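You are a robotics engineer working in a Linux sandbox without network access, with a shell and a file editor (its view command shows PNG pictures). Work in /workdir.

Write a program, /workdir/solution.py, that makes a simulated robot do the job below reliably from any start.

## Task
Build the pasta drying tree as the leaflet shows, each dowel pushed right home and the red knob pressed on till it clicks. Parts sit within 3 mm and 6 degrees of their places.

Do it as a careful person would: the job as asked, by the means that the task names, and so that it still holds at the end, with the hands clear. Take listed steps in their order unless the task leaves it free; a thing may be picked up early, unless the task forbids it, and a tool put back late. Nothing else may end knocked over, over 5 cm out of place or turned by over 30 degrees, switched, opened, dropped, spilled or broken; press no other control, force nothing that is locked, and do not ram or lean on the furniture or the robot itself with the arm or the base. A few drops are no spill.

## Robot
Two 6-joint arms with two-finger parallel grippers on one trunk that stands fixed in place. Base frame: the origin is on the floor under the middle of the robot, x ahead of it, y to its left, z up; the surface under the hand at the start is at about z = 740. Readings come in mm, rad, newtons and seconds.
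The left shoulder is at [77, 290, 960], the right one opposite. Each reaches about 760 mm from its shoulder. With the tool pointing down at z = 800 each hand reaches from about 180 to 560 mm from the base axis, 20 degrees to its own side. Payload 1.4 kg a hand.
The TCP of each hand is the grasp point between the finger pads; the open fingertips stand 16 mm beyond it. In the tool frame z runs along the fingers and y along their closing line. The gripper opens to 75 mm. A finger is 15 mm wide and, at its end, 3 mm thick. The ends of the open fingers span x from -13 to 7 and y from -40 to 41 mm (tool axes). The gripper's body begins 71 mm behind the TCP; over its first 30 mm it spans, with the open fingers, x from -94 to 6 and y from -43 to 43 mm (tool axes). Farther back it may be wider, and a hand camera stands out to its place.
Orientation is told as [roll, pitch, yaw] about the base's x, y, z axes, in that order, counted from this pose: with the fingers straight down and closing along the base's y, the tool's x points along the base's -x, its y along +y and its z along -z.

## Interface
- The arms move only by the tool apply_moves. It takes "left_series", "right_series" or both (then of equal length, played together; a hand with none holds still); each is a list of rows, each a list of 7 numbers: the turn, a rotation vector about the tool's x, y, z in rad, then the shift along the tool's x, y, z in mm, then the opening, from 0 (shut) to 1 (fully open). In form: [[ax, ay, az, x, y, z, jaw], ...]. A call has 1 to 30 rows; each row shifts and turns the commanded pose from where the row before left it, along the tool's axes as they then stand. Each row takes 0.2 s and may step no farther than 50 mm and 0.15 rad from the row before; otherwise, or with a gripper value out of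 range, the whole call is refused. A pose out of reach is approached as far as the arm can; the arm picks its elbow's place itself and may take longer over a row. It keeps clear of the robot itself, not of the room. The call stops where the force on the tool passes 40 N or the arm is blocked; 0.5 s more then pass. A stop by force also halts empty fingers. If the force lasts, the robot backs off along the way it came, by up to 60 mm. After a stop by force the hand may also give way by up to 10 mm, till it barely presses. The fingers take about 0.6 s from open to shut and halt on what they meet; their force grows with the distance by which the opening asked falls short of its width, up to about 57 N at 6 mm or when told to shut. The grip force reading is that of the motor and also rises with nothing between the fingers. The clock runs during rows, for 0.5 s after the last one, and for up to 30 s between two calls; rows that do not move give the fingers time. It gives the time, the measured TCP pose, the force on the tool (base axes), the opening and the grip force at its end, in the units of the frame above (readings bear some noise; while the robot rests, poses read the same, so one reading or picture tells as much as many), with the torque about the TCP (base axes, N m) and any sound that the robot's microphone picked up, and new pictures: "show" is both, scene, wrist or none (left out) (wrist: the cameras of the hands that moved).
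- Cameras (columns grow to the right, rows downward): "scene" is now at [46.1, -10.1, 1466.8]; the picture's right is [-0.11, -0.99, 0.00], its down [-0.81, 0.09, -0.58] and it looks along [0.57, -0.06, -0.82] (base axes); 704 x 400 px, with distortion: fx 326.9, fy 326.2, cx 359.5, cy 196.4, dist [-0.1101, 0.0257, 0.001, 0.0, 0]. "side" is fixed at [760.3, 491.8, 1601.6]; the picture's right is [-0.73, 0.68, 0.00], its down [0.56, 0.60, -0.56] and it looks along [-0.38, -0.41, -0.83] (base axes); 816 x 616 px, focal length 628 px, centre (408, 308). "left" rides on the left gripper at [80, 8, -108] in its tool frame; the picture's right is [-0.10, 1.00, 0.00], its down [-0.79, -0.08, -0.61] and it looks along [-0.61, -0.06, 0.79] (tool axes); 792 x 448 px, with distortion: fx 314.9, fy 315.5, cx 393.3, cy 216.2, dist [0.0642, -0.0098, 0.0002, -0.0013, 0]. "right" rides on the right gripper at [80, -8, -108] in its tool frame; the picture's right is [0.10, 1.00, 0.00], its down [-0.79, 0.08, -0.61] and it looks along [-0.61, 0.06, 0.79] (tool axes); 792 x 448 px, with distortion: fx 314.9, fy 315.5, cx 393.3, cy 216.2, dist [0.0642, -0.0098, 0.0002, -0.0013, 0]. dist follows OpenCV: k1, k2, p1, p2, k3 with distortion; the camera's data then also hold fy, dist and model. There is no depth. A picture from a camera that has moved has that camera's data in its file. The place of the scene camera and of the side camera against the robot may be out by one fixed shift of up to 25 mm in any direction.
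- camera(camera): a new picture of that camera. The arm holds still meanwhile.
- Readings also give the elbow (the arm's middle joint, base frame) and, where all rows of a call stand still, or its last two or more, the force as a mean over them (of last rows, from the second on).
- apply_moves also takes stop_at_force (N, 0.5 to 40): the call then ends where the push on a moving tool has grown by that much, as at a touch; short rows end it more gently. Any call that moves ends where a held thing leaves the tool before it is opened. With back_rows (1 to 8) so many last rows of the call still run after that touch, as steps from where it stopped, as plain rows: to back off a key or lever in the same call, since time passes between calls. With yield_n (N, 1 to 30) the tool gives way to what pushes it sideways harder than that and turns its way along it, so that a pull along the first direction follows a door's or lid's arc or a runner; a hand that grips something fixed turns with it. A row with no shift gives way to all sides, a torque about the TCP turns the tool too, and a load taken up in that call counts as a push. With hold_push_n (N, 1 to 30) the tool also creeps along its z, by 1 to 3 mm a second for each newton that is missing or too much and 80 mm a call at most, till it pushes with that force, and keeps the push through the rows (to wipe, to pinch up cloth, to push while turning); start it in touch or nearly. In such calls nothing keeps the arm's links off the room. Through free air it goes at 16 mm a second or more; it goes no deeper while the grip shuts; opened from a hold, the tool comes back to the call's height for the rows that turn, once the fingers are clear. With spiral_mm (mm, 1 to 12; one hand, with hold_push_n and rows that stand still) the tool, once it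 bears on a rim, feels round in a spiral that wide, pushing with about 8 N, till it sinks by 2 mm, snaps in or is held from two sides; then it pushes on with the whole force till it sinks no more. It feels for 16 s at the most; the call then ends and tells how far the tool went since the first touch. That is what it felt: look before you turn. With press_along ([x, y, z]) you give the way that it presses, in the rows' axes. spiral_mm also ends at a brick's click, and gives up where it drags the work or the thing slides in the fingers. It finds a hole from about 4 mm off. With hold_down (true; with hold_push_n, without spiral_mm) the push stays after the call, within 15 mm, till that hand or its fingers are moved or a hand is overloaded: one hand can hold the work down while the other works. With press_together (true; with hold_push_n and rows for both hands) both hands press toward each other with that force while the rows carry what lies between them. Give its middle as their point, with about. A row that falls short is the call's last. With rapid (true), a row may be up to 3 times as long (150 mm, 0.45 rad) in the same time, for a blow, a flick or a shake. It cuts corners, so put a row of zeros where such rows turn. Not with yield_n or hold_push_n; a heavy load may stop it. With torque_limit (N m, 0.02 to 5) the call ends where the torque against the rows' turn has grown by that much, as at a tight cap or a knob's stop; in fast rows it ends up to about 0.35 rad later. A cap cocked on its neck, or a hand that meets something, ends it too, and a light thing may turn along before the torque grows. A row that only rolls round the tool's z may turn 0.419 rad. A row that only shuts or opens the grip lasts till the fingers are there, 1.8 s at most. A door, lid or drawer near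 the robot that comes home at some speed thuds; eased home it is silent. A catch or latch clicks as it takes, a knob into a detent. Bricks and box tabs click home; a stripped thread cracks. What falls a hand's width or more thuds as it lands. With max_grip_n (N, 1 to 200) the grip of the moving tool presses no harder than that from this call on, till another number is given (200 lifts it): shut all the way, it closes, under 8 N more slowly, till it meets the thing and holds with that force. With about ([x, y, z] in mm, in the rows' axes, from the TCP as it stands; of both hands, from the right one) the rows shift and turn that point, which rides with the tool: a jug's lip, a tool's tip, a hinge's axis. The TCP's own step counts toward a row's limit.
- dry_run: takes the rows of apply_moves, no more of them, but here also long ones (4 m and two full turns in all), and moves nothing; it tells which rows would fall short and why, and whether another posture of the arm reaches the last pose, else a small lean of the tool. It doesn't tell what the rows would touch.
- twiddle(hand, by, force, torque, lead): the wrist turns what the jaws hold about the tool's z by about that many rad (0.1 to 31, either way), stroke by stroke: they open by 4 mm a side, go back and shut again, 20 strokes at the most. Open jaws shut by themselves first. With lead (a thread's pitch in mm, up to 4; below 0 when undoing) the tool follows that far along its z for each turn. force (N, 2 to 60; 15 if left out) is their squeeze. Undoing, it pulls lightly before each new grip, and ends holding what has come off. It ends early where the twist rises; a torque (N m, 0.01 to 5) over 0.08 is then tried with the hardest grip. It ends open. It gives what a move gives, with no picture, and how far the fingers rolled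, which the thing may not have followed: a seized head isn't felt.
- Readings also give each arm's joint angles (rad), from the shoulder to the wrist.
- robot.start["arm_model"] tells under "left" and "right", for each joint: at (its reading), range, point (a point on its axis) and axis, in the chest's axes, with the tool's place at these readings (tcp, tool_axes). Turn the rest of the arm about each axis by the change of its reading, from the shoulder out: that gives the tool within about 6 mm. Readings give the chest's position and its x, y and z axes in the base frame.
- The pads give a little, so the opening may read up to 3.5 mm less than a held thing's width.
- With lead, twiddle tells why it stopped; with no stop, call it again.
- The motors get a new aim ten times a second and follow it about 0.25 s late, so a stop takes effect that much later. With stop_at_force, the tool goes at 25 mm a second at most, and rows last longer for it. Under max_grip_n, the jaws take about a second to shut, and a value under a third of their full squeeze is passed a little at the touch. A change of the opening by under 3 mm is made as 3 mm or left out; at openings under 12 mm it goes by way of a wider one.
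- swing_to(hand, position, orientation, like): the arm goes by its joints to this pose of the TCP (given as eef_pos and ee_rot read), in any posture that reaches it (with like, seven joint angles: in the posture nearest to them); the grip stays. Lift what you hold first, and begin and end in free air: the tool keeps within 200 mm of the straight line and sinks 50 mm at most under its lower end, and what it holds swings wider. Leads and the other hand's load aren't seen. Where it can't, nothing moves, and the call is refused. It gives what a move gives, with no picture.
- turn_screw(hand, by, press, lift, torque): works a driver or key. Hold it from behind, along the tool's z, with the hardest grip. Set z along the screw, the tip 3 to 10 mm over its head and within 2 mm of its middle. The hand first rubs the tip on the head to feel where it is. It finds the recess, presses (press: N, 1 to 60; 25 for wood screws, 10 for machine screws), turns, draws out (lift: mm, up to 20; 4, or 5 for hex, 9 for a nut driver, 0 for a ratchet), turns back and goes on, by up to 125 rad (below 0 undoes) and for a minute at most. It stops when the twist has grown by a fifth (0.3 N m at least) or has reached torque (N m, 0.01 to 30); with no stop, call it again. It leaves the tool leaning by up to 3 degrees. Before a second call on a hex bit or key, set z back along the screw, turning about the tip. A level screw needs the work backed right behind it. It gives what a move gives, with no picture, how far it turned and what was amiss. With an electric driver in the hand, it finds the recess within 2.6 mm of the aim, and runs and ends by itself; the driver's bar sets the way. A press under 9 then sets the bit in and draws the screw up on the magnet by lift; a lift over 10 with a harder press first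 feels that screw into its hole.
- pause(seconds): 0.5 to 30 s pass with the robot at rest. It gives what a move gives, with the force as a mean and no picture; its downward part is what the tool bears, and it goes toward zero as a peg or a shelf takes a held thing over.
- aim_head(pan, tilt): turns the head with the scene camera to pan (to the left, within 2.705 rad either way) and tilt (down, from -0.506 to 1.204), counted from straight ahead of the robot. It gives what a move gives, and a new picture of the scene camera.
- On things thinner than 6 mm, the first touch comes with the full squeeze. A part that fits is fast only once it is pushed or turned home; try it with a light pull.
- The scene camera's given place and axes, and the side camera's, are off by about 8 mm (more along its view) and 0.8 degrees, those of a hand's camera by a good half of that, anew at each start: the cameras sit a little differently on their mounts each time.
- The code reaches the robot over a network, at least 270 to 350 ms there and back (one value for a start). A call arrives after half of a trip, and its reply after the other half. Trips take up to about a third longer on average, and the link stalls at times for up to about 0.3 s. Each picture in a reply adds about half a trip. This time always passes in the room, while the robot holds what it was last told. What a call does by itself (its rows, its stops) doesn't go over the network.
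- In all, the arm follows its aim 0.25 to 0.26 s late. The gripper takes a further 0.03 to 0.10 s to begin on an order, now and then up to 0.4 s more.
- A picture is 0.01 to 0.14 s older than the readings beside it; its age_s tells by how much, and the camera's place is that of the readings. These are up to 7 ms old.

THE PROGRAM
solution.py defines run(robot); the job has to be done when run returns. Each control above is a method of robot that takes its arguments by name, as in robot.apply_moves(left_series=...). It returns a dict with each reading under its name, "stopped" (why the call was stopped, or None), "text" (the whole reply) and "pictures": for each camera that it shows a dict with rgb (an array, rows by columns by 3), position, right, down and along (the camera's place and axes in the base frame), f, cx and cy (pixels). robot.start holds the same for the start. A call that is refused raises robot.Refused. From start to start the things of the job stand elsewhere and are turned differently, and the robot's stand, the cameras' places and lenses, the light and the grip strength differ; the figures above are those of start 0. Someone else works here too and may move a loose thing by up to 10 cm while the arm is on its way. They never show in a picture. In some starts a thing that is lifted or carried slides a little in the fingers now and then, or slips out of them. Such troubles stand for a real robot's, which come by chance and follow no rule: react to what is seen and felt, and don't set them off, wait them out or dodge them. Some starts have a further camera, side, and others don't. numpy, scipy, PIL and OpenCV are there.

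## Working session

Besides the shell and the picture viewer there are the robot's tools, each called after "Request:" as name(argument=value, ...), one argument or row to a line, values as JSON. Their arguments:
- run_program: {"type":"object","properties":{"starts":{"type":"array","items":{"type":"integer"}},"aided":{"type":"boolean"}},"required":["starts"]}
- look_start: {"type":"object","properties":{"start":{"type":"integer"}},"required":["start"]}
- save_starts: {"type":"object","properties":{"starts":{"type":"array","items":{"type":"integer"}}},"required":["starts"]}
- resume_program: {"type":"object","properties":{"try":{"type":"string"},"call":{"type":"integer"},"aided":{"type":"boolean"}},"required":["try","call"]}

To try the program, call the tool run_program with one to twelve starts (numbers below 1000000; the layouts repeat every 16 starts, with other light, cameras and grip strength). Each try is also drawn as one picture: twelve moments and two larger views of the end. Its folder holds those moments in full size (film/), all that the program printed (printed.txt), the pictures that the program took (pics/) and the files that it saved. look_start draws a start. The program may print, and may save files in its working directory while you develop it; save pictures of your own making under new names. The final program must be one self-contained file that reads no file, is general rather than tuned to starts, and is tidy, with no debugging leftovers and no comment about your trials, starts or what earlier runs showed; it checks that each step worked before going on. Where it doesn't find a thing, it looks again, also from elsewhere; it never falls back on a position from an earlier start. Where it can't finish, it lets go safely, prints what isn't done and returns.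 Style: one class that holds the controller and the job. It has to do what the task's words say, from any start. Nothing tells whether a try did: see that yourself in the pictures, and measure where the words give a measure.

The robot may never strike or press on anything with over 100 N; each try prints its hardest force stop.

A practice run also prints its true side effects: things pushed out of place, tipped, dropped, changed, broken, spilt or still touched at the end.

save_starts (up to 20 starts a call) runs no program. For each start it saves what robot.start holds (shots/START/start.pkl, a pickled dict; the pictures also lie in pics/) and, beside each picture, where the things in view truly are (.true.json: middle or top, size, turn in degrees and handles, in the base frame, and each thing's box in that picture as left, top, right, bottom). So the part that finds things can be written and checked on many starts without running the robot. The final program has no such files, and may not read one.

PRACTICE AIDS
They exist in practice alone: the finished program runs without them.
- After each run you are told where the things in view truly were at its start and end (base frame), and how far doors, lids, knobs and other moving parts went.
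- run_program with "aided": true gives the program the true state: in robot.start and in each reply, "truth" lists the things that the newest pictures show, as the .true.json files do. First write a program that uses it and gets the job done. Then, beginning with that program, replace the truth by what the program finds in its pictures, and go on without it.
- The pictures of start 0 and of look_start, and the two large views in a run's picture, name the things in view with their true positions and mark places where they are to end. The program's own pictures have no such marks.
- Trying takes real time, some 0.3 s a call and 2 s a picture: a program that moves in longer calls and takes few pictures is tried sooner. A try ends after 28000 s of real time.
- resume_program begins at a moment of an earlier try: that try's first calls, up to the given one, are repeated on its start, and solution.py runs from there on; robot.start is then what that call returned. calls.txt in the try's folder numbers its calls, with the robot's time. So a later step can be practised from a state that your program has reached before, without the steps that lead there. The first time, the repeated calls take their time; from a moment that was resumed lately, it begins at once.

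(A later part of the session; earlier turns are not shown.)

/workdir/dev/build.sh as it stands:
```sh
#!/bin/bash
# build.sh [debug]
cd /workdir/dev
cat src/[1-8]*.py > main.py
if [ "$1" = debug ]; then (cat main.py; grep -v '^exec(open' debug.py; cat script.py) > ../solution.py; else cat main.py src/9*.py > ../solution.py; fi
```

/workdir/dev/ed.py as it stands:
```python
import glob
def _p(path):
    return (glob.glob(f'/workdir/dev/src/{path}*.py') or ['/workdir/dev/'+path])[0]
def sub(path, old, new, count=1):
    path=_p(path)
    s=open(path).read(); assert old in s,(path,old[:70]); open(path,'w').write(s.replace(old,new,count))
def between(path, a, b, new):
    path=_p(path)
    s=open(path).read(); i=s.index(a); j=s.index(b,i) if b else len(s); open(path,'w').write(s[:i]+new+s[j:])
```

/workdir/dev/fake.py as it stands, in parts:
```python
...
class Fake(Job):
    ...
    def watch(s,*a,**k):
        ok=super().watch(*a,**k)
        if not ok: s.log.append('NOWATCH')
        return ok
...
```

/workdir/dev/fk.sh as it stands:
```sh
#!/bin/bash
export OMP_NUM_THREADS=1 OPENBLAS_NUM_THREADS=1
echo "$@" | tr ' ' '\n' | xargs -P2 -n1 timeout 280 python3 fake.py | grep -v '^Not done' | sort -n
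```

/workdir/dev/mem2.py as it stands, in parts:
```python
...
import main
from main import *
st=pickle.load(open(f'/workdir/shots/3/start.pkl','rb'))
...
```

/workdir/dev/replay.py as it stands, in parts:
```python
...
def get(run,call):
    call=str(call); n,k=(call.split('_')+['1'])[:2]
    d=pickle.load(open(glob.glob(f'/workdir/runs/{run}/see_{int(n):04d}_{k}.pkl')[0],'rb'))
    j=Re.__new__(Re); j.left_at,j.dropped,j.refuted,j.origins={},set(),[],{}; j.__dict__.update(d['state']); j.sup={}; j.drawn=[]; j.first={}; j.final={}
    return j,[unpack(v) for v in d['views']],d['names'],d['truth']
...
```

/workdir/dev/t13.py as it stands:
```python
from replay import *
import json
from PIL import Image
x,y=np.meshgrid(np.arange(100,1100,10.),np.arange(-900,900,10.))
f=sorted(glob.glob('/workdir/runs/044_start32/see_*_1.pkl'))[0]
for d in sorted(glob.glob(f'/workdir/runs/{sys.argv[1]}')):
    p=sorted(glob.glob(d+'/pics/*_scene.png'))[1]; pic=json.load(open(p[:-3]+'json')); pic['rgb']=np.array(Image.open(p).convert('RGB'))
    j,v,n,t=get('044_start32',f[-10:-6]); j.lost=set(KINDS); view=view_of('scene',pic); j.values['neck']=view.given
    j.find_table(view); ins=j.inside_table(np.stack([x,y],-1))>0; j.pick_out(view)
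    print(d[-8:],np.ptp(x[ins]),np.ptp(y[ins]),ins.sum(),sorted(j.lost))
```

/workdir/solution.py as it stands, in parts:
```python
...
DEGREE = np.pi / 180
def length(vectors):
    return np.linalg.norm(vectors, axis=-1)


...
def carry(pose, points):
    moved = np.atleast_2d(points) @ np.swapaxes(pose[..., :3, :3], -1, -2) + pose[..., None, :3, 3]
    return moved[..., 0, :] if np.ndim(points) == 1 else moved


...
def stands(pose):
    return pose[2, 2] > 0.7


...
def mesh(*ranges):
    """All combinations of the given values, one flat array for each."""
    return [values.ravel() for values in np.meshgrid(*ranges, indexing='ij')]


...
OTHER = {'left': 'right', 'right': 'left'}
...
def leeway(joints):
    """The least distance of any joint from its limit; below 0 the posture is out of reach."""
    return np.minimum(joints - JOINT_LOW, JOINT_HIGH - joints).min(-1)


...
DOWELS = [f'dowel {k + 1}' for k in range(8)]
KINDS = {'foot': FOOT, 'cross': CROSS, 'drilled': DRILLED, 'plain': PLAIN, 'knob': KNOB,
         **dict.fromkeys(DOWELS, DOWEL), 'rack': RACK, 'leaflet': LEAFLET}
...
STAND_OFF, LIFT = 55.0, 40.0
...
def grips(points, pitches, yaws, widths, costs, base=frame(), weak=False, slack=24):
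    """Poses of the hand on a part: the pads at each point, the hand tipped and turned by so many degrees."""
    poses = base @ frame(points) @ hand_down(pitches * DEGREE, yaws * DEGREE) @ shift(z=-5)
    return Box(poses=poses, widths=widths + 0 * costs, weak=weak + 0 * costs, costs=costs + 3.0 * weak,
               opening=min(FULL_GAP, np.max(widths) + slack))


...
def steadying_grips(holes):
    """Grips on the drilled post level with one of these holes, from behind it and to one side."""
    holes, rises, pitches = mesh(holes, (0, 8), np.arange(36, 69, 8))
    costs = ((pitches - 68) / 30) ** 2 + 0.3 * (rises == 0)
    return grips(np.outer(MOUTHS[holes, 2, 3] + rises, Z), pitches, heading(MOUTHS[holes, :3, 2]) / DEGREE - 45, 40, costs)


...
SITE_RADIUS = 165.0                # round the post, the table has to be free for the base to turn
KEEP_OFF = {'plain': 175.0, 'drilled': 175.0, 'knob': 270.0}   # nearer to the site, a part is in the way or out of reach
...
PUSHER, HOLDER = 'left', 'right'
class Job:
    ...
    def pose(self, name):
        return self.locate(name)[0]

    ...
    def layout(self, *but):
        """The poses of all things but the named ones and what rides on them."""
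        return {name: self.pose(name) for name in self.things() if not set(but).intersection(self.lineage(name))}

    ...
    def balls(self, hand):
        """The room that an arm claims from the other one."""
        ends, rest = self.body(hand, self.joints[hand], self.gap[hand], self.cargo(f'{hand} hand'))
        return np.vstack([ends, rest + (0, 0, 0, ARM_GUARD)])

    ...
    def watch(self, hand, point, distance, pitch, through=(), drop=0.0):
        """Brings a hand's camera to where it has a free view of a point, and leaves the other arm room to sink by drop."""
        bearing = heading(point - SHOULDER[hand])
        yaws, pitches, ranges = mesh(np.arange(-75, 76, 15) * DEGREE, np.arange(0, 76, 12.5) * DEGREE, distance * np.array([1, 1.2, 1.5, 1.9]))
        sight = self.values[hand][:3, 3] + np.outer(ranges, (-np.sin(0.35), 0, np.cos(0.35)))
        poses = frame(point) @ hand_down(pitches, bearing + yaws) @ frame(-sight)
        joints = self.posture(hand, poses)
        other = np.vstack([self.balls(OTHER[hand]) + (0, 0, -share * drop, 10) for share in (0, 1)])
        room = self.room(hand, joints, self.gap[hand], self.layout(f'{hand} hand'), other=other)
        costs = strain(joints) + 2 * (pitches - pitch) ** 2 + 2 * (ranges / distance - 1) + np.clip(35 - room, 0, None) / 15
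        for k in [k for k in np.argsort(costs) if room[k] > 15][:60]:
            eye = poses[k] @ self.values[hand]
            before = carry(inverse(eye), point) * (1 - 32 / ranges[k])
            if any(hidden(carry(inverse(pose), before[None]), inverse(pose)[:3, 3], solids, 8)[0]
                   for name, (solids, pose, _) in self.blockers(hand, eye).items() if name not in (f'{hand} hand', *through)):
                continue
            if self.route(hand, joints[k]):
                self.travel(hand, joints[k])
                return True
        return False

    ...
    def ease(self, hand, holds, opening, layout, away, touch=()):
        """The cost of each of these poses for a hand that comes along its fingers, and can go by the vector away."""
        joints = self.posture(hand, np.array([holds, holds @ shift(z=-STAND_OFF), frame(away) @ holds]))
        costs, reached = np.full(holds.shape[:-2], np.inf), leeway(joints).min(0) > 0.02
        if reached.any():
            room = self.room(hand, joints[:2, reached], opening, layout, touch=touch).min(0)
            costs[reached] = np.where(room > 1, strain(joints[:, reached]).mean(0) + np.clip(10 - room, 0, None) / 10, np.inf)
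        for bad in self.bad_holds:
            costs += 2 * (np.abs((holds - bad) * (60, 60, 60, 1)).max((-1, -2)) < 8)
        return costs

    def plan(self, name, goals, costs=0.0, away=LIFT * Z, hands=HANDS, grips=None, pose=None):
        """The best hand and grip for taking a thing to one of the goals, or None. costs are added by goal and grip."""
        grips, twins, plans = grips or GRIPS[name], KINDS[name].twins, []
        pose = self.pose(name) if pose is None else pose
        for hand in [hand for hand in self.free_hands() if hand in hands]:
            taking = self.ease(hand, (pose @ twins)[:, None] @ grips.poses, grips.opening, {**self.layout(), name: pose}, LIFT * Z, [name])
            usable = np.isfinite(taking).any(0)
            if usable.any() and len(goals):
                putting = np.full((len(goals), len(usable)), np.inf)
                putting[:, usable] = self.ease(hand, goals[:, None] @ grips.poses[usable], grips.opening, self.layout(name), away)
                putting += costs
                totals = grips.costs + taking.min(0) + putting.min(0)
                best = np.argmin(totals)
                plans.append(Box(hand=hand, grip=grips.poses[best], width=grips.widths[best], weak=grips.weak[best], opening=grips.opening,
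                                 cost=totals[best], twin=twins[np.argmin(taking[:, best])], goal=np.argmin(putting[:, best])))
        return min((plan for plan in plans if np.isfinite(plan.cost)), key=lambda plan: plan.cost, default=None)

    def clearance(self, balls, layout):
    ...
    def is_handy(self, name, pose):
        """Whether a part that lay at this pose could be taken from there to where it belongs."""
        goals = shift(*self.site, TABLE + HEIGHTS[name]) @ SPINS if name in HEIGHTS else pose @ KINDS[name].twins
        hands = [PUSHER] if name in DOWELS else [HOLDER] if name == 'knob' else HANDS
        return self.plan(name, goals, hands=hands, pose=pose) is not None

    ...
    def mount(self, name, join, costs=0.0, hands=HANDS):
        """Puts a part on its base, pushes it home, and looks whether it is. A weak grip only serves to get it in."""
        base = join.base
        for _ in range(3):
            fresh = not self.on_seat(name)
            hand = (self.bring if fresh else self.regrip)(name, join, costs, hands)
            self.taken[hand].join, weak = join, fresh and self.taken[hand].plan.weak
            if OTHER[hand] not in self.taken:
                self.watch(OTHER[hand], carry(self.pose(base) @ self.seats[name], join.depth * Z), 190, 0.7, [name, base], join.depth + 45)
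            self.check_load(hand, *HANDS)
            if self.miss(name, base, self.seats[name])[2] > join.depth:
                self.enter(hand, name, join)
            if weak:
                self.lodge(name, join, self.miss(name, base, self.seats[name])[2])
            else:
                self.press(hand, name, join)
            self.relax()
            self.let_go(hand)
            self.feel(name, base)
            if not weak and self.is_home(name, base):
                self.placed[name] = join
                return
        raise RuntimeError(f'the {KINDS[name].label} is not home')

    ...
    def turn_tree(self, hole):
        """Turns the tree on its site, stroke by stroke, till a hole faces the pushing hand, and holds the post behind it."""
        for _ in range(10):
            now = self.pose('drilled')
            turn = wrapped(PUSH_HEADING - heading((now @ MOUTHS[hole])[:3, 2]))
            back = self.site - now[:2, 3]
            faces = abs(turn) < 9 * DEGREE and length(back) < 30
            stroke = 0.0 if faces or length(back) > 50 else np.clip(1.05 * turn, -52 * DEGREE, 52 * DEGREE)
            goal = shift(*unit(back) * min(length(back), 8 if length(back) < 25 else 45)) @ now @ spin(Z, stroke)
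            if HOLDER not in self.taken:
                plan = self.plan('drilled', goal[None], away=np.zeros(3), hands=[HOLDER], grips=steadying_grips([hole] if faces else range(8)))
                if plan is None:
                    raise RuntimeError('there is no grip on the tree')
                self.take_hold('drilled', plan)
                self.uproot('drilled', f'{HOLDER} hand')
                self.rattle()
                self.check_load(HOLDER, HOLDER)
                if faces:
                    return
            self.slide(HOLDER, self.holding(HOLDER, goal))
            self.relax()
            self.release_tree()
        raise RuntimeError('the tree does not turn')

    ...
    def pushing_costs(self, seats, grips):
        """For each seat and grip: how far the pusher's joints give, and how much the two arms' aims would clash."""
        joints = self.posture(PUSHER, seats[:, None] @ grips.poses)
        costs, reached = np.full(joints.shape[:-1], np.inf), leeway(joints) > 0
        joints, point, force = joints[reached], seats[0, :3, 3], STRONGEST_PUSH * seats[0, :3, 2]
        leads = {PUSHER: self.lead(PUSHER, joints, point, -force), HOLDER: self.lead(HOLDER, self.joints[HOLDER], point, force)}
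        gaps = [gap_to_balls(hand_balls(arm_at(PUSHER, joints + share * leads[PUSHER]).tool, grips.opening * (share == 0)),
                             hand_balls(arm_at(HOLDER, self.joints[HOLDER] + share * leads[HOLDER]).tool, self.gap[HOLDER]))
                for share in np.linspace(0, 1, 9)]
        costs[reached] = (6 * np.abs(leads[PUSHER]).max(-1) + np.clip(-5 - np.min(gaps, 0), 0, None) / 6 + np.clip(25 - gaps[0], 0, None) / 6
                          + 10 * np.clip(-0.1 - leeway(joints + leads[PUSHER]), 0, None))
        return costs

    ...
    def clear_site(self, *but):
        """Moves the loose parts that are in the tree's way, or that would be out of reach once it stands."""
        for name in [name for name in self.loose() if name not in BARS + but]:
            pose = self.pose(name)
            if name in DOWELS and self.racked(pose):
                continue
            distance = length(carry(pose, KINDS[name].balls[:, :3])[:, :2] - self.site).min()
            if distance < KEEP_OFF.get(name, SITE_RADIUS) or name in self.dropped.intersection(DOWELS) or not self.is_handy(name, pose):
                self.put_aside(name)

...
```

```bash
cd /workdir/dev; python3 - <<'EOF'
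from ed import *
sub('60','''        yaws, pitches, ranges = mesh(np.arange(-75, 76, 15) * DEGREE, np.arange(0, 76, 12.5) * DEGREE, distance * np.array([1, 1.2, 1.5, 1.9]))
''','''        yaws, pitches, ranges = mesh(np.arange(-75, 76, 15) * DEGREE, np.arange(0, 76, 12.5) * DEGREE,
                                     distance * np.array([1, 1.2, 1.5, 1.9]))
''')
sub('75','''            taking = self.ease(hand, (pose @ twins)[:, None] @ grips.poses, grips.opening, {**self.layout(), name: pose}, LIFT * Z, [name])
''','''            holds = (pose @ twins)[:, None] @ grips.poses
            taking = self.ease(hand, holds, grips.opening, {**self.layout(), name: pose}, LIFT * Z, [name])
''')
between('75','                plans.append(Box(hand=hand','        return min((plan for plan in plans','''                plans.append(Box(hand=hand, grip=grips.poses[best], width=grips.widths[best], weak=grips.weak[best],
                                 opening=grips.opening, cost=totals[best], twin=twins[np.argmin(taking[:, best])],
                                 goal=np.argmin(putting[:, best])))
''')
sub('80','''                self.watch(OTHER[hand], carry(self.pose(base) @ self.seats[name], join.depth * Z), 190, 0.7, [name, base], join.depth + 45)
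''','''                mouth = carry(self.pose(base) @ self.seats[name], join.depth * Z)
                self.watch(OTHER[hand], mouth, 190, 0.7, [name, base], join.depth + 45)
''')
sub('80','''                plan = self.plan('drilled', goal[None], away=np.zeros(3), hands=[HOLDER], grips=steadying_grips([hole] if faces else range(8)))
''','''                grips = steadying_grips([hole] if faces else range(8))
                plan = self.plan('drilled', goal[None], away=np.zeros(3), hands=[HOLDER], grips=grips)
''')
between('80','        costs[reached] = (6 * np.abs(leads','        return costs','''        clash = np.clip(-5 - np.min(gaps, 0), 0, None) + np.clip(25 - gaps[0], 0, None)
        beyond = np.clip(-0.1 - leeway(joints + leads[PUSHER]), 0, None)
        costs[reached] = 6 * np.abs(leads[PUSHER]).max(-1) + clash / 6 + 10 * beyond
''')
sub('85','''            distance = length(carry(pose, KINDS[name].balls[:, :3])[:, :2] - self.site).min()
            if distance < KEEP_OFF.get(name, SITE_RADIUS) or name in self.dropped.intersection(DOWELS) or not self.is_handy(name, pose):
''','''            near = length(carry(pose, KINDS[name].balls[:, :3])[:, :2] - self.site).min() < KEEP_OFF.get(name, SITE_RADIUS)
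            if near or name in self.dropped.intersection(DOWELS) or not self.is_handy(name, pose):
''')
sub('85','"""Moves the loose parts that are in the tree\'s way, or that would be out of reach once it stands."""','"""Moves the loose parts that are in the tree\'s way or would be out of reach once it stands, and fallen dowels."""')
EOF
./build.sh; diff -r src src_v7; awk 'length>130' /workdir/solution.py | wc -l; sed -i 's/^from main import \*/from main import */' fake.py; ./fk.sh 3 15; python3 t13.py '039_start10[0-2]'; cp -r src src_v8; cp /workdir/solution.py solution_v8.py; md5sum /workdir/solution.py
```

```text
diff -r src/30_shapes.py src_v7/30_shapes.py
117d116
< NOTCHES = 5.0   # how far a dowel that lies askew may sink into the rails of its rest
diff -r src/55_survey.py src_v7/55_survey.py
111,112c111
<         beneath = {other: shift(z=-NOTCHES * (other == 'rack')) @ place for other, place in self.layout(name).items()
<                    if place[2, 3] < TABLE + 80 and other not in POSTS}
---
>         beneath = {other: place for other, place in self.layout(name).items() if place[2, 3] < TABLE + 80 and other not in POSTS}
diff -r src/60_motion.py src_v7/60_motion.py
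190,191c190
<         yaws, pitches, ranges = mesh(np.arange(-75, 76, 15) * DEGREE, np.arange(0, 76, 12.5) * DEGREE,
<                                      distance * np.array([1, 1.2, 1.5, 1.9]))
---
>         yaws, pitches, ranges = mesh(np.arange(-75, 76, 15) * DEGREE, np.arange(0, 76, 12.5) * DEGREE, distance * np.array([1, 1.2, 1.5, 1.9]))
diff -r src/75_carry.py src_v7/75_carry.py
19,20c19
<             holds = (pose @ twins)[:, None] @ grips.poses
<             taking = self.ease(hand, holds, grips.opening, {**self.layout(), name: pose}, LIFT * Z, [name])
---
>             taking = self.ease(hand, (pose @ twins)[:, None] @ grips.poses, grips.opening, {**self.layout(), name: pose}, LIFT * Z, [name])
28,30c27,28
<                 plans.append(Box(hand=hand, grip=grips.poses[best], width=grips.widths[best], weak=grips.weak[best],
<                                  opening=grips.opening, cost=totals[best], twin=twins[np.argmin(taking[:, best])],
<                                  goal=np.argmin(putting[:, best])))
---
>                 plans.append(Box(hand=hand, grip=grips.poses[best], width=grips.widths[best], weak=grips.weak[best], opening=grips.opening,
>                                  cost=totals[best], twin=twins[np.argmin(taking[:, best])], goal=np.argmin(putting[:, best])))
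diff -r src/80_join.py src_v7/80_join.py
121,122c121
<                 mouth = carry(self.pose(base) @ self.seats[name], join.depth * Z)
<                 self.watch(OTHER[hand], mouth, 190, 0.7, [name, base], join.depth + 45)
---
>                 self.watch(OTHER[hand], carry(self.pose(base) @ self.seats[name], join.depth * Z), 190, 0.7, [name, base], join.depth + 45)
150,151c149
<                 grips = steadying_grips([hole] if faces else range(8))
<                 plan = self.plan('drilled', goal[None], away=np.zeros(3), hands=[HOLDER], grips=grips)
---
>                 plan = self.plan('drilled', goal[None], away=np.zeros(3), hands=[HOLDER], grips=steadying_grips([hole] if faces else range(8)))
181,183c179,180
<         clash = np.clip(-5 - np.min(gaps, 0), 0, None) + np.clip(25 - gaps[0], 0, None)
<         beyond = np.clip(-0.1 - leeway(joints + leads[PUSHER]), 0, None)
<         costs[reached] = 6 * np.abs(leads[PUSHER]).max(-1) + clash / 6 + 10 * beyond
---
>         costs[reached] = (6 * np.abs(leads[PUSHER]).max(-1) + np.clip(-5 - np.min(gaps, 0), 0, None) / 6 + np.clip(25 - gaps[0], 0, None) / 6
>                           + 10 * np.clip(-0.1 - leeway(joints + leads[PUSHER]), 0, None))
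diff -r src/85_job.py src_v7/85_job.py
16c16
<         """Moves the loose parts that are in the tree's way or would be out of reach once it stands, and fallen dowels."""
---
>         """Moves the loose parts that are in the tree's way, or that would be out of reach once it stands."""
21,22c21,22
<             near = length(carry(pose, KINDS[name].balls[:, :3])[:, :2] - self.site).min() < KEEP_OFF.get(name, SITE_RADIUS)
<             if near or name in self.dropped.intersection(DOWELS) or not self.is_handy(name, pose):
---
>             distance = length(carry(pose, KINDS[name].balls[:, :3])[:, :2] - self.site).min()
>             if distance < KEEP_OFF.get(name, SITE_RADIUS) or name in self.dropped.intersection(DOWELS) or not self.is_handy(name, pose):
7
3 [430. -60.] 18s knob:rp20c0.2 foot:rp22c1.0 cross:rp10c2.1 plain:rp8c0.4 drilled:rp32c0.3 Tp68 Tp68 d1:lp45@129c4.5 Tp68 d2:lp50@129c4.4 Tp68 d3:lp40@138c4.5 Tp68 d4:lp50@129c8.3 d4:lp50@139c3.1 Tp68 d5:lp40@128c9.1 d5:lp50@139c3.1 Tp68 d6:lp25@137c12.5 d6:lp50@139c3.1 Tp68 d7:lp15@136c13.1 d7:lp50@139c3.1 Tp68 d8:lp15@136c12.7 d8:lp50@139c3.1 knob:rp35c0.2
15 [400. -60.] 12s plain:rp16c0.3 knob:rp5c0.3 foot:rp30c1.4 cross:lp20c1.9 plain:rp8c0.4 drilled:rp24c1.1 Tp68 Tp68 Tp68 Tp68 d1:lp30@128c4.8 Tp68 d2:lp40@138c4.1 Tp68 d3:lp50@129c3.9 Tp68 d4:lp50@129c4.0 Tp68 d5:lp50@129c4.1 Tp68 d6:lp50@129c4.2 Tp68 d7:lp50@129c4.2 Tp68 d8:lp50@129c4.2 knob:rp35c0.2
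start100 710.0 1200.0 8255 []
start101 690.0 1210.0 8536 []
start102 700.0 1200.0 8029 []
d13744f92b876e759ae76fd0163f958c  /workdir/solution.py
```

Request:
run_program(
  starts=[112,113,114,115,116,117,118,119,120,121,122,123],
)

```text
start 112: the program ran to its end; ended at 1267 s after 718 calls; force stops 0; side effects: none; picture: runs/046_start112/film.png
truly, at the start (base frame, mm): pegged foot bar middle [366.0, -9.0, 768.0], turned 108.0 degrees; cross bar middle [535.0, -22.0, 755.0], turned -167.0 degrees; plain post middle [387.0, -403.0, 800.0], turned 62.0 degrees; drilled post middle [453.0, -247.0, 828.0], turned -32.0 degrees; dowel middle [279.0, 247.0, 761.0], turned -74.0 degrees; dowel middle [317.0, 259.0, 761.0], turned -74.0 degrees; dowel middle [356.0, 270.0, 761.0], turned -74.0 degrees; dowel middle [394.0, 281.0, 761.0], turned -74.0 degrees; dowel middle [433.0, 292.0, 761.0], turned -74.0 degrees; dowel middle [471.0, 304.0, 761.0], turned -74.0 degrees; dowel middle [509.0, 315.0, 761.0], turned -74.0 degrees; dowel middle [548.0, 326.0, 761.0], turned -74.0 degrees; top knob middle [312.0, -445.0, 758.0], turned -168.0 degrees; dowel rest middle [413.0, 287.0, 751.0], turned -74.0 degrees
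truly, at the end (base frame, mm): pegged foot bar middle [405.0, -46.0, 768.0], turned 61.0 degrees; cross bar middle [405.0, -46.0, 755.0], turned -118.0 degrees; plain post middle [405.0, -46.0, 830.0], turned 60.0 degrees; drilled post middle [405.0, -46.0, 953.0], turned -121.0 degrees; dowel middle [332.0, -4.0, 907.0], turned -30.0 degrees; dowel middle [323.0, -68.0, 922.0], turned 15.0 degrees; dowel middle [363.0, -119.0, 937.0], turned 60.0 degrees; dowel middle [425.0, -127.0, 952.0], turned 104.0 degrees; dowel middle [478.0, -87.0, 967.0], turned 151.0 degrees; dowel middle [486.0, -25.0, 983.0], turned -166.0 degrees; dowel middle [447.0, 27.0, 998.0], turned -121.0 degrees; dowel middle [384.0, 36.0, 1013.0], turned -76.0 degrees; top knob middle [405.0, -46.0, 1049.0], turned -65.0 degrees; dowel rest middle [413.0, 287.0, 751.0], turned -74.0 degrees

start 113: the program ran to its end; ended at 1247 s after 748 calls; force stops 0; side effects: none; picture: runs/046_start113/film.png
truly, at the start (base frame, mm): pegged foot bar middle [466.0, 67.0, 768.0], turned -33.0 degrees; cross bar middle [467.0, -266.0, 755.0], turned -76.0 degrees; plain post middle [271.0, -322.0, 800.0], turned 74.0 degrees; drilled post middle [354.0, -466.0, 828.0], turned 68.0 degrees; dowel middle [291.0, 371.0, 761.0], turned -91.0 degrees; dowel middle [331.0, 371.0, 761.0], turned -91.0 degrees; dowel middle [371.0, 370.0, 761.0], turned -91.0 degrees; dowel middle [411.0, 370.0, 761.0], turned -91.0 degrees; dowel middle [451.0, 369.0, 761.0], turned -91.0 degrees; dowel middle [491.0, 369.0, 761.0], turned -91.0 degrees; dowel middle [531.0, 368.0, 761.0], turned -91.0 degrees; dowel middle [571.0, 368.0, 761.0], turned -91.0 degrees; top knob middle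 [452.0, -373.0, 758.0], turned 156.0 degrees; dowel rest middle [431.0, 370.0, 751.0], turned -91.0 degrees
truly, at the end (base frame, mm): pegged foot bar middle [392.0, -53.0, 768.0], turned 62.0 degrees; cross bar middle [392.0, -53.0, 755.0], turned 62.0 degrees; plain post middle [392.0, -53.0, 830.0], turned -120.0 degrees; drilled post middle [392.0, -53.0, 953.0], turned -121.0 degrees; dowel middle [320.0, -10.0, 907.0], turned 149.0 degrees; dowel middle [311.0, -74.0, 922.0], turned -166.0 degrees; dowel middle [349.0, -125.0, 937.0], turned -121.0 degrees; dowel middle [413.0, -134.0, 952.0], turned -76.0 degrees; dowel middle [465.0, -95.0, 968.0], turned -30.0 degrees; dowel middle [473.0, -32.0, 983.0], turned 14.0 degrees; dowel middle [435.0, 20.0, 998.0], turned 59.0 degrees; dowel middle [371.0, 28.0, 1014.0], turned 104.0 degrees; top knob middle [392.0, -53.0, 1049.0], turned -147.0 degrees; dowel rest middle [432.0, 370.0, 751.0], turned -91.0 degrees

start 114: the program ran to its end; ended at 481 s after 178 calls; force stops 0; side effects: none; picture: runs/046_start114/film.png
truly, at the start (base frame, mm): pegged foot bar middle [437.0, -69.0, 768.0], turned -46.0 degrees; cross bar middle [250.0, -438.0, 755.0], turned 145.0 degrees; plain post middle [260.0, 64.0, 800.0], turned 20.0 degrees; drilled post middle [299.0, -237.0, 828.0], turned 173.0 degrees; dowel middle [211.0, 246.0, 761.0], turned -94.0 degrees; dowel middle [251.0, 243.0, 761.0], turned -94.0 degrees; dowel middle [291.0, 241.0, 761.0], turned -94.0 degrees; dowel middle [330.0, 238.0, 761.0], turned -94.0 degrees; dowel middle [370.0, 235.0, 761.0], turned -94.0 degrees; dowel middle [410.0, 232.0, 761.0], turned -94.0 degrees; dowel middle [450.0,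 229.0, 761.0], turned -94.0 degrees; dowel middle [490.0, 226.0, 761.0], turned -94.0 degrees; top knob middle [213.0, -96.0, 758.0], turned 90.0 degrees; dowel rest middle [350.0, 236.0, 751.0], turned -94.0 degrees
truly, at the end (base frame, mm): pegged foot bar middle [437.0, -69.0, 768.0], turned -46.0 degrees; cross bar middle [250.0, -438.0, 755.0], turned 145.0 degrees; plain post middle [260.0, 64.0, 800.0], turned 20.0 degrees; drilled post middle [299.0, -237.0, 828.0], turned 173.0 degrees; dowel middle [211.0, 246.0, 761.0], turned -94.0 degrees; dowel middle [251.0, 243.0, 761.0], turned -94.0 degrees; dowel middle [291.0, 241.0, 761.0], turned -94.0 degrees; dowel middle [330.0, 238.0, 761.0], turned -94.0 degrees; dowel middle [370.0, 235.0, 761.0], turned -94.0 degrees; dowel middle [410.0, 232.0, 761.0], turned -94.0 degrees; dowel middle [450.0, 229.0, 761.0], turned -94.0 degrees; dowel middle [490.0, 226.0, 761.0], turned -94.0 degrees; top knob middle [166.0, -166.0, 758.0], turned 90.0 degrees; dowel rest middle [350.0, 236.0, 751.0], turned -94.0 degrees
Trouble with the foot bar: the knob is not where it was
Trouble with the foot bar: the knob is nowhere to be seen
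Trouble with the foot bar: the knob is nowhere to be seen
Trouble with the foot bar: the knob is nowhere to be seen
Trouble with the foot bar: the knob is nowhere to be seen
Trouble with the foot bar: the knob is nowhere to be seen
Not done: the foot bar, the cross bar, the plain post, the drilled post, dowel 1, dowel 2, dowel 3, dowel 4, dowel 5, dowel 6, dowel 7, dowel 8, the knob.

start 115: the program ran to its end; ended at 1442 s after 843 calls; force stops 0; side effects: none; picture: runs/046_start115/film.png
truly, at the start (base frame, mm): pegged foot bar middle [566.0, -100.0, 768.0], turned 171.0 degrees; cross bar middle [499.0, -200.0, 755.0], turned -93.0 degrees; plain post middle [534.0, -441.0, 800.0], turned 28.0 degrees; drilled post middle [440.0, -300.0, 828.0], turned -176.0 degrees; dowel middle [398.0, 262.0, 761.0], turned -118.0 degrees; dowel middle [434.0, 243.0, 761.0], turned -118.0 degrees; dowel middle [469.0, 224.0, 761.0], turned -118.0 degrees; dowel middle [504.0, 206.0, 761.0], turned -118.0 degrees; dowel middle [540.0, 187.0, 761.0], turned -118.0 degrees; dowel middle [575.0, 168.0, 761.0], turned -118.0 degrees; dowel middle [610.0, 149.0, 761.0], turned -118.0 degrees; dowel middle [645.0, 130.0, 761.0], turned -118.0 degrees; top knob middle [343.0, -54.0, 758.0], turned -114.0 degrees; dowel rest middle [522.0, 196.0, 751.0], turned -118.0 degrees
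truly, at the end (base frame, mm): pegged foot bar middle [413.0, -45.0, 768.0], turned -117.0 degrees; cross bar middle [413.0, -45.0, 755.0], turned 63.0 degrees; plain post middle [413.0, -45.0, 830.0], turned 62.0 degrees; drilled post middle [413.0, -45.0, 953.0], turned -119.0 degrees; dowel middle [339.0, -5.0, 907.0], turned 151.0 degrees; dowel middle [333.0, -70.0, 922.0], turned -163.0 degrees; dowel middle [372.0, -119.0, 937.0], turned -119.0 degrees; dowel middle [436.0, -126.0, 952.0], turned -74.0 degrees; dowel middle [486.0, -87.0, 967.0], turned -30.0 degrees; dowel middle [494.0, -23.0, 982.0], turned 15.0 degrees; dowel middle [454.0, 28.0, 998.0], turned 61.0 degrees; dowel middle [390.0, 36.0, 1014.0], turned 106.0 degrees; top knob middle [413.0, -45.0, 1049.0], turned -78.0 degrees
Trouble with the foot bar: stopped in row 15 (right hand): the held thing left the tool; the commanded pose is now the measured one

start 116: the program ran to its end; ended at 1512 s after 849 calls; force stops 0; side effects: none; picture: runs/046_start116/film.png
truly, at the start (base frame, mm): pegged foot bar middle [643.0, -41.0, 768.0], turned 90.0 degrees; cross bar middle [238.0, 52.0, 755.0], turned -178.0 degrees; plain post middle [414.0, -80.0, 800.0], turned 30.0 degrees; drilled post middle [319.0, -350.0, 828.0], turned -95.0 degrees; dowel middle [216.0, 374.0, 761.0], turned -96.0 degrees; dowel middle [256.0, 370.0, 761.0], turned -96.0 degrees; dowel middle [295.0, 366.0, 761.0], turned -96.0 degrees; dowel middle [335.0, 362.0, 761.0], turned -96.0 degrees; dowel middle [375.0, 358.0, 761.0], turned -96.0 degrees; dowel middle [415.0, 354.0, 761.0], turned -96.0 degrees; dowel middle [455.0, 350.0, 761.0], turned -96.0 degrees; dowel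 middle [494.0, 346.0, 761.0], turned -96.0 degrees; top knob middle [301.0, -256.0, 758.0], turned -10.0 degrees; dowel rest middle [355.0, 360.0, 751.0], turned -96.0 degrees
truly, at the end (base frame, mm): pegged foot bar middle [406.0, -32.0, 768.0], turned 65.0 degrees; cross bar middle [406.0, -32.0, 755.0], turned 66.0 degrees; plain post middle [406.0, -32.0, 830.0], turned 64.0 degrees; drilled post middle [406.0, -32.0, 953.0], turned -117.0 degrees; dowel middle [332.0, 7.0, 907.0], turned 152.0 degrees; dowel middle [326.0, -57.0, 922.0], turned -162.0 degrees; dowel middle [368.0, -107.0, 937.0], turned -117.0 degrees; dowel middle [432.0, -112.0, 952.0], turned -72.0 degrees; dowel middle [481.0, -71.0, 967.0], turned -27.0 degrees; dowel middle [486.0, -7.0, 983.0], turned 18.0 degrees; dowel middle [444.0, 43.0, 999.0], turned 63.0 degrees; dowel middle [381.0, 48.0, 1014.0], turned 108.0 degrees; top knob middle [406.0, -32.0, 1049.0], turned -6.0 degrees; dowel rest middle [355.0, 360.0, 751.0], turned -96.0 degrees

start 117: the program ran to its end; ended at 1350 s after 798 calls; force stops 0; side effects: none; picture: runs/046_start117/film.png
truly, at the start (base frame, mm): pegged foot bar middle [428.0, -106.0, 768.0], turned -83.0 degrees; cross bar middle [473.0, -514.0, 755.0], turned -83.0 degrees; plain post middle [284.0, -148.0, 800.0], turned 38.0 degrees; drilled post middle [519.0, -66.0, 828.0], turned -115.0 degrees; dowel middle [252.0, 282.0, 761.0], turned -90.0 degrees; dowel middle [292.0, 282.0, 761.0], turned -90.0 degrees; dowel middle [332.0, 282.0, 761.0], turned -90.0 degrees; dowel middle [372.0, 283.0, 761.0], turned -90.0 degrees; dowel middle [412.0, 283.0, 761.0], turned -90.0 degrees; dowel middle [452.0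, 283.0, 761.0], turned -90.0 degrees; dowel middle [492.0, 284.0, 761.0], turned -90.0 degrees; dowel middle [532.0, 284.0, 761.0], turned -90.0 degrees; top knob middle [230.0, -371.0, 758.0], turned -88.0 degrees; dowel rest middle [392.0, 283.0, 751.0], turned -90.0 degrees; leaflet middle [703.0, 183.0, 873.0], turned -101.0 degrees
truly, at the end (base frame, mm): pegged foot bar middle [397.0, -42.0, 768.0], turned 63.0 degrees; cross bar middle [397.0, -42.0, 755.0], turned 63.0 degrees; plain post middle [397.0, -42.0, 830.0], turned 62.0 degrees; drilled post middle [397.0, -43.0, 953.0], turned -120.0 degrees; dowel middle [324.0, 0.0, 907.0], turned -30.0 degrees; dowel middle [316.0, -65.0, 922.0], turned 15.0 degrees; dowel middle [356.0, -116.0, 937.0], turned 61.0 degrees; dowel middle [419.0, -124.0, 953.0], turned 105.0 degrees; dowel middle [470.0, -84.0, 968.0], turned 150.0 degrees; dowel middle [478.0, -20.0, 983.0], turned -165.0 degrees; dowel middle [439.0, 30.0, 998.0], turned -120.0 degrees; dowel middle [375.0, 38.0, 1014.0], turned -75.0 degrees; top knob middle [397.0, -43.0, 1049.0], turned 91.0 degrees; dowel rest middle [393.0, 283.0, 751.0], turned -90.0 degrees

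start 118: the program ran to its end; ended at 1214 s after 689 calls; force stops 0; side effects: none; picture: runs/046_start118/film.png
truly, at the start (base frame, mm): pegged foot bar middle [488.0, -121.0, 768.0], turned 106.0 degrees; cross bar middle [440.0, -501.0, 755.0], turned -94.0 degrees; plain post middle [641.0, -268.0, 800.0], turned 68.0 degrees; drilled post middle [457.0, -355.0, 828.0], turned -178.0 degrees; dowel middle [386.0, 144.0, 761.0], turned -75.0 degrees; dowel middle [424.0, 154.0, 761.0], turned -75.0 degrees; dowel middle [463.0, 164.0, 761.0], turned -75.0 degrees; dowel middle [502.0, 174.0, 761.0], turned -75.0 degrees; dowel middle [540.0, 185.0, 761.0], turned -75.0 degrees; dowel middle [579.0, 195.0, 761.0], turned -75.0 degrees; dowel middle [618.0, 205.0, 761.0], turned -75.0 degrees; dowel middle [657.0, 215.0, 761.0], turned -75.0 degrees; top knob middle [374.0, -306.0, 758.0], turned -54.0 degrees; dowel rest middle [521.0, 180.0, 751.0], turned -75.0 degrees
truly, at the end (base frame, mm): pegged foot bar middle [429.0, -90.0, 768.0], turned -120.0 degrees; cross bar middle [429.0, -90.0, 755.0], turned 61.0 degrees; plain post middle [429.0, -90.0, 830.0], turned -119.0 degrees; drilled post middle [429.0, -90.0, 953.0], turned -121.0 degrees; dowel middle [356.0, -48.0, 907.0], turned -30.0 degrees; dowel middle [348.0, -111.0, 922.0], turned 14.0 degrees; dowel middle [387.0, -163.0, 937.0], turned 60.0 degrees; dowel middle [452.0, -171.0, 952.0], turned 106.0 degrees; dowel middle [503.0, -131.0, 967.0], turned 151.0 degrees; dowel middle [511.0, -67.0, 982.0], turned -164.0 degrees; dowel middle [471.0, -17.0, 997.0], turned -119.0 degrees; dowel middle [408.0, -8.0, 1012.0], turned -75.0 degrees; top knob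 middle [429.0, -90.0, 1049.0], turned 4.0 degrees

start 119: the program ran to its end; ended at 1314 s after 766 calls; force stops 0; side effects: none; picture: runs/046_start119/film.png
truly, at the start (base frame, mm): pegged foot bar middle [445.0, 172.0, 768.0], turned -161.0 degrees; cross bar middle [511.0, -222.0, 755.0], turned -117.0 degrees; plain post middle [289.0, 24.0, 800.0], turned -126.0 degrees; drilled post middle [235.0, -247.0, 828.0], turned -138.0 degrees; dowel middle [233.0, 371.0, 761.0], turned -94.0 degrees; dowel middle [272.0, 368.0, 761.0], turned -94.0 degrees; dowel middle [312.0, 366.0, 761.0], turned -94.0 degrees; dowel middle [352.0, 363.0, 761.0], turned -94.0 degrees; dowel middle [392.0, 360.0, 761.0], turned -94.0 degrees; dowel middle [432.0, 358.0, 761.0], turned -94.0 degrees; dowel middle [472.0, 355.0, 761.0], turned -94.0 degrees; dowel middle [512.0, 353.0, 761.0], turned -94.0 degrees; top knob middle [360.0, -371.0, 758.0], turned 38.0 degrees; dowel rest middle [372.0, 362.0, 751.0], turned -94.0 degrees
truly, at the end (base frame, mm): pegged foot bar middle [392.0, -46.0, 768.0], turned -118.0 degrees; cross bar middle [392.0, -46.0, 755.0], turned 63.0 degrees; plain post middle [392.0, -46.0, 830.0], turned -119.0 degrees; drilled post middle [392.0, -46.0, 953.0], turned -120.0 degrees; dowel middle [320.0, -3.0, 907.0], turned 149.0 degrees; dowel middle [311.0, -67.0, 923.0], turned -165.0 degrees; dowel middle [349.0, -118.0, 937.0], turned -121.0 degrees; dowel middle [413.0, -127.0, 953.0], turned -76.0 degrees; dowel middle [464.0, -89.0, 967.0], turned -31.0 degrees; dowel middle [473.0, -25.0, 983.0], turned 14.0 degrees; dowel middle [435.0, 27.0, 999.0], turned 60.0 degrees; dowel middle [371.0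, 36.0, 1014.0], turned 105.0 degrees; top knob middle [392.0, -46.0, 1049.0], turned 82.0 degrees; dowel rest middle [372.0, 362.0, 751.0], turned -94.0 degrees

start 120: the program ran to its end; ended at 1871 s after 1033 calls; force stops 0; side effects: none; picture: runs/046_start120/film.png
truly, at the start (base frame, mm): pegged foot bar middle [345.0, 106.0, 768.0], turned -87.0 degrees; cross bar middle [452.0, -124.0, 755.0], turned -95.0 degrees; plain post middle [239.0, 40.0, 800.0], turned 87.0 degrees; drilled post middle [442.0, -274.0, 828.0], turned -148.0 degrees; dowel middle [254.0, 418.0, 761.0], turned -90.0 degrees; dowel middle [294.0, 418.0, 761.0], turned -90.0 degrees; dowel middle [334.0, 418.0, 761.0], turned -90.0 degrees; dowel middle [374.0, 418.0, 761.0], turned -90.0 degrees; dowel middle [414.0, 419.0, 761.0], turned -90.0 degrees; dowel middle [454.0, 419.0, 761.0], turned -90.0 degrees; dowel middle [494.0, 419.0, 761.0], turned -90.0 degrees; dowel middle [534.0, 420.0, 761.0], turned -90.0 degrees; top knob middle [222.0, -304.0, 758.0], turned -100.0 degrees; dowel rest middle [394.0, 419.0, 751.0], turned -90.0 degrees; leaflet middle [663.0, 366.0, 873.0], turned -89.0 degrees
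truly, at the end (base frame, mm): pegged foot bar middle [408.0, -32.0, 768.0], turned -117.0 degrees; cross bar middle [408.0, -32.0, 755.0], turned 63.0 degrees; plain post middle [408.0, -32.0, 830.0], turned 62.0 degrees; drilled post middle [408.0, -32.0, 953.0], turned -119.0 degrees; dowel middle [334.0, 7.0, 907.0], turned 152.0 degrees; dowel middle [327.0, -57.0, 922.0], turned -163.0 degrees; dowel middle [368.0, -106.0, 937.0], turned -118.0 degrees; dowel middle [433.0, -113.0, 952.0], turned -73.0 degrees; dowel middle [482.0, -71.0, 967.0], turned -28.0 degrees; dowel middle [489.0, -9.0, 983.0], turned 16.0 degrees; dowel middle [449.0, 41.0, 999.0], turned 61.0 degrees; dowel middle [387.0, 50.0, 1015.0], turned 104.0 degrees; top knob middle [408.0, -32.0, 1049.0], turned 2.0 degrees; dowel rest middle [397.0, 418.0, 751.0], turned -89.0 degrees
Trouble with the cross bar: the foot bar is not where it was
Trouble with the plain post: the plain post does not go in
Trouble with the plain post: the plain post does not go in

start 121: the program ran to its end; ended at 1754 s after 954 calls; force stops 0; side effects: none; picture: runs/046_start121/film.png
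truly, at the start (base frame, mm): pegged foot bar middle [490.0, 253.0, 768.0], turned 176.0 degrees; cross bar middle [713.0, 8.0, 755.0], turned -1.0 degrees; plain post middle [473.0, -77.0, 800.0], turned 16.0 degrees; drilled post middle [556.0, 20.0, 828.0], turned 64.0 degrees; dowel middle [376.0, 413.0, 761.0], turned -93.0 degrees; dowel middle [416.0, 411.0, 761.0], turned -93.0 degrees; dowel middle [456.0, 409.0, 761.0], turned -93.0 degrees; dowel middle [496.0, 407.0, 761.0], turned -93.0 degrees; dowel middle [536.0, 405.0, 761.0], turned -93.0 degrees; dowel middle [576.0, 404.0, 761.0], turned -93.0 degrees; dowel middle [616.0, 402.0, 761.0], turned -93.0 degrees; dowel middle [656.0, 400.0, 761.0], turned -93.0 degrees; top knob middle [353.0, 1.0, 758.0], turned -107.0 degrees; dowel rest middle [516.0, 406.0, 751.0], turned -93.0 degrees
truly, at the end (base frame, mm): pegged foot bar middle [419.0, -37.0, 768.0], turned -117.0 degrees; cross bar middle [419.0, -37.0, 755.0], turned 63.0 degrees; plain post middle [419.0, -37.0, 830.0], turned 62.0 degrees; drilled post middle [419.0, -36.0, 953.0], turned -119.0 degrees; dowel middle [346.0, 4.0, 907.0], turned 151.0 degrees; dowel middle [339.0, -62.0, 922.0], turned -162.0 degrees; dowel middle [381.0, -112.0, 937.0], turned -117.0 degrees; dowel middle [445.0, -117.0, 952.0], turned -72.0 degrees; dowel middle [494.0, -75.0, 967.0], turned -27.0 degrees; dowel middle [500.0, -13.0, 983.0], turned 17.0 degrees; dowel middle [459.0, 37.0, 998.0], turned 61.0 degrees; dowel middle [396.0, 44.0, 1014.0], turned 106.0 degrees; top knob middle [419.0, -36.0, 1049.0], turned -129.0 degrees; dowel rest middle [517.0, 406.0, 751.0], turned -93.0 degrees; ribbed roller middle [337.0, -835.0, 766.0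], turned -90.0 degrees
Trouble with the cross bar: the cross bar is not where it was
Trouble with the knob: the knob is not where it was

start 122: the program ran to its end; ended at 1468 s after 855 calls; force stops 0; side effects: none; picture: runs/046_start122/film.png
truly, at the start (base frame, mm): pegged foot bar middle [610.0, 108.0, 768.0], turned -162.0 degrees; cross bar middle [456.0, -114.0, 755.0], turned -153.0 degrees; plain post middle [400.0, 165.0, 800.0], turned -64.0 degrees; drilled post middle [269.0, -208.0, 828.0], turned -80.0 degrees; dowel middle [325.0, 392.0, 761.0], turned -103.0 degrees; dowel middle [364.0, 382.0, 761.0], turned -103.0 degrees; dowel middle [403.0, 373.0, 761.0], turned -103.0 degrees; dowel middle [442.0, 364.0, 761.0], turned -103.0 degrees; dowel middle [481.0, 355.0, 761.0], turned -103.0 degrees; dowel middle [520.0, 345.0, 761.0], turned -103.0 degrees; dowel middle [559.0, 336.0, 761.0], turned -103.0 degrees; dowel middle [597.0, 327.0, 761.0], turned -103.0 degrees; top knob middle [364.0, -323.0, 758.0], turned -161.0 degrees; dowel rest middle [461.0, 359.0, 751.0], turned -103.0 degrees
truly, at the end (base frame, mm): pegged foot bar middle [397.0, -34.0, 768.0], turned -118.0 degrees; cross bar middle [397.0, -34.0, 755.0], turned 62.0 degrees; plain post middle [397.0, -34.0, 830.0], turned -119.0 degrees; drilled post middle [397.0, -34.0, 953.0], turned -119.0 degrees; dowel middle [323.0, 6.0, 907.0], turned 152.0 degrees; dowel middle [317.0, -58.0, 922.0], turned -163.0 degrees; dowel middle [357.0, -108.0, 937.0], turned -119.0 degrees; dowel middle [422.0, -114.0, 952.0], turned -73.0 degrees; dowel middle [472.0, -73.0, 967.0], turned -28.0 degrees; dowel middle [478.0, -11.0, 983.0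], turned 16.0 degrees; dowel middle [436.0, 41.0, 997.0], turned 62.0 degrees; dowel middle [374.0, 47.0, 1013.0], turned 106.0 degrees; top knob middle [397.0, -34.0, 1049.0], turned -103.0 degrees; dowel rest middle [459.0, 360.0, 751.0], turned -103.0 degrees; ribbed roller middle [287.0, -785.0, 766.0], turned -90.0 degrees; smooth roller middle [352.0, -785.0, 766.0], turned -90.0 degrees
Trouble with the foot bar: the hand does not get to the foot bar

start 123: the program ran to its end; ended at 1435 s after 840 calls; force stops 0; side effects: none; picture: runs/046_start123/film.png
truly, at the start (base frame, mm): pegged foot bar middle [585.0, -194.0, 768.0], turned -6.0 degrees; cross bar middle [304.0, -257.0, 755.0], turned -171.0 degrees; plain post middle [407.0, -93.0, 800.0], turned 93.0 degrees; drilled post middle [565.0, -70.0, 828.0], turned -4.0 degrees; dowel middle [335.0, 422.0, 761.0], turned -110.0 degrees; dowel middle [372.0, 409.0, 761.0], turned -110.0 degrees; dowel middle [410.0, 395.0, 761.0], turned -110.0 degrees; dowel middle [447.0, 381.0, 761.0], turned -110.0 degrees; dowel middle [485.0, 368.0, 761.0], turned -110.0 degrees; dowel middle [523.0, 354.0, 761.0], turned -110.0 degrees; dowel middle [560.0, 340.0, 761.0], turned -110.0 degrees; dowel middle [598.0, 327.0, 761.0], turned -110.0 degrees; top knob middle [431.0, -295.0, 758.0], turned 6.0 degrees; dowel rest middle [466.0, 374.0, 751.0], turned -110.0 degrees
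truly, at the end (base frame, mm): pegged foot bar middle [408.0, -39.0, 768.0], turned -119.0 degrees; cross bar middle [408.0, -39.0, 755.0], turned 61.0 degrees; plain post middle [408.0, -39.0, 830.0], turned 60.0 degrees; drilled post middle [408.0, -39.0, 953.0], turned -121.0 degrees; dowel middle [336.0, 4.0, 907.0], turned 149.0 degrees; dowel middle [327.0, -61.0, 922.0], turned -165.0 degrees; dowel middle [366.0, -112.0, 937.0], turned -120.0 degrees; dowel middle [430.0, -121.0, 952.0], turned -75.0 degrees; dowel middle [481.0, -81.0, 967.0], turned -30.0 degrees; dowel middle [489.0, -17.0, 982.0], turned 15.0 degrees; dowel middle [452.0, 32.0, 998.0], turned 58.0 degrees; dowel middle [389.0, 43.0, 1013.0], turned 103.0 degrees; top knob middle [408.0, -39.0, 1049.0], turned 75.0 degrees; dowel rest middle [466.0, 375.0, 751.0], turned -110.0 degrees
```

```bash
cd /workdir/runs/046_start114; cat calls.txt | cut -c1-150 | sed -n 10,60p; ls pics | grep png | head -40
```

```text
10 16.8 s aim_head
11 27.2 s apply_moves
12 27.5 s camera
13 31.3 s apply_moves
14 31.6 s camera
15 36.7 s apply_moves
16 37.1 s camera
17 41.1 s apply_moves
18 45.1 s apply_moves
19 46.5 s aim_head
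20 48.8 s aim_head
21 51.3 s aim_head
22 53.5 s aim_head
23 56.8 s apply_moves
24 57.1 s camera
25 60.6 s apply_moves
26 63.9 s apply_moves
27 64.3 s camera
28 67.9 s apply_moves
29 72.5 s apply_moves
30 72.8 s camera
31 78.1 s apply_moves
32 82.9 s apply_moves
33 83.3 s camera
34 88.4 s apply_moves
35 89.7 s aim_head
36 91.9 s aim_head
37 94.5 s aim_head
38 96.7 s aim_head
39 100.0 s apply_moves
40 100.3 s camera
41 103.7 s apply_moves
42 107.0 s apply_moves
43 107.4 s camera
44 111.0 s apply_moves
45 115.7 s apply_moves
46 116.1 s camera
47 121.3 s apply_moves
48 126.0 s apply_moves
49 126.3 s camera
50 131.4 s apply_moves
51 132.7 s aim_head
52 135.1 s aim_head
53 137.6 s aim_head
54 139.9 s aim_head
55 143.1 s apply_moves
56 143.5 s camera
57 146.9 s apply_moves
58 150.2 s apply_moves
59 150.6 s camera
60 154.2 s apply_moves
000_left.png
000_right.png
000_scene.png
000_side.png
002_left.png
005_left.png
007_right.png
010_right.png
011_scene.png
012_scene.png
015_right.png
017_right.png
020_right.png
024_scene.png
025_scene.png
026_scene.png
027_scene.png
029_right.png
033_left.png
037_right.png
041_left.png
045_scene.png
046_scene.png
047_scene.png
048_scene.png
050_right.png
054_left.png
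058_right.png
062_left.png
065_scene.png
066_scene.png
067_scene.png
068_scene.png
070_right.png
074_left.png
078_right.png
082_left.png
084_scene.png
085_scene.png
086_scene.png
```

View /workdir/runs/046_start114/film.png

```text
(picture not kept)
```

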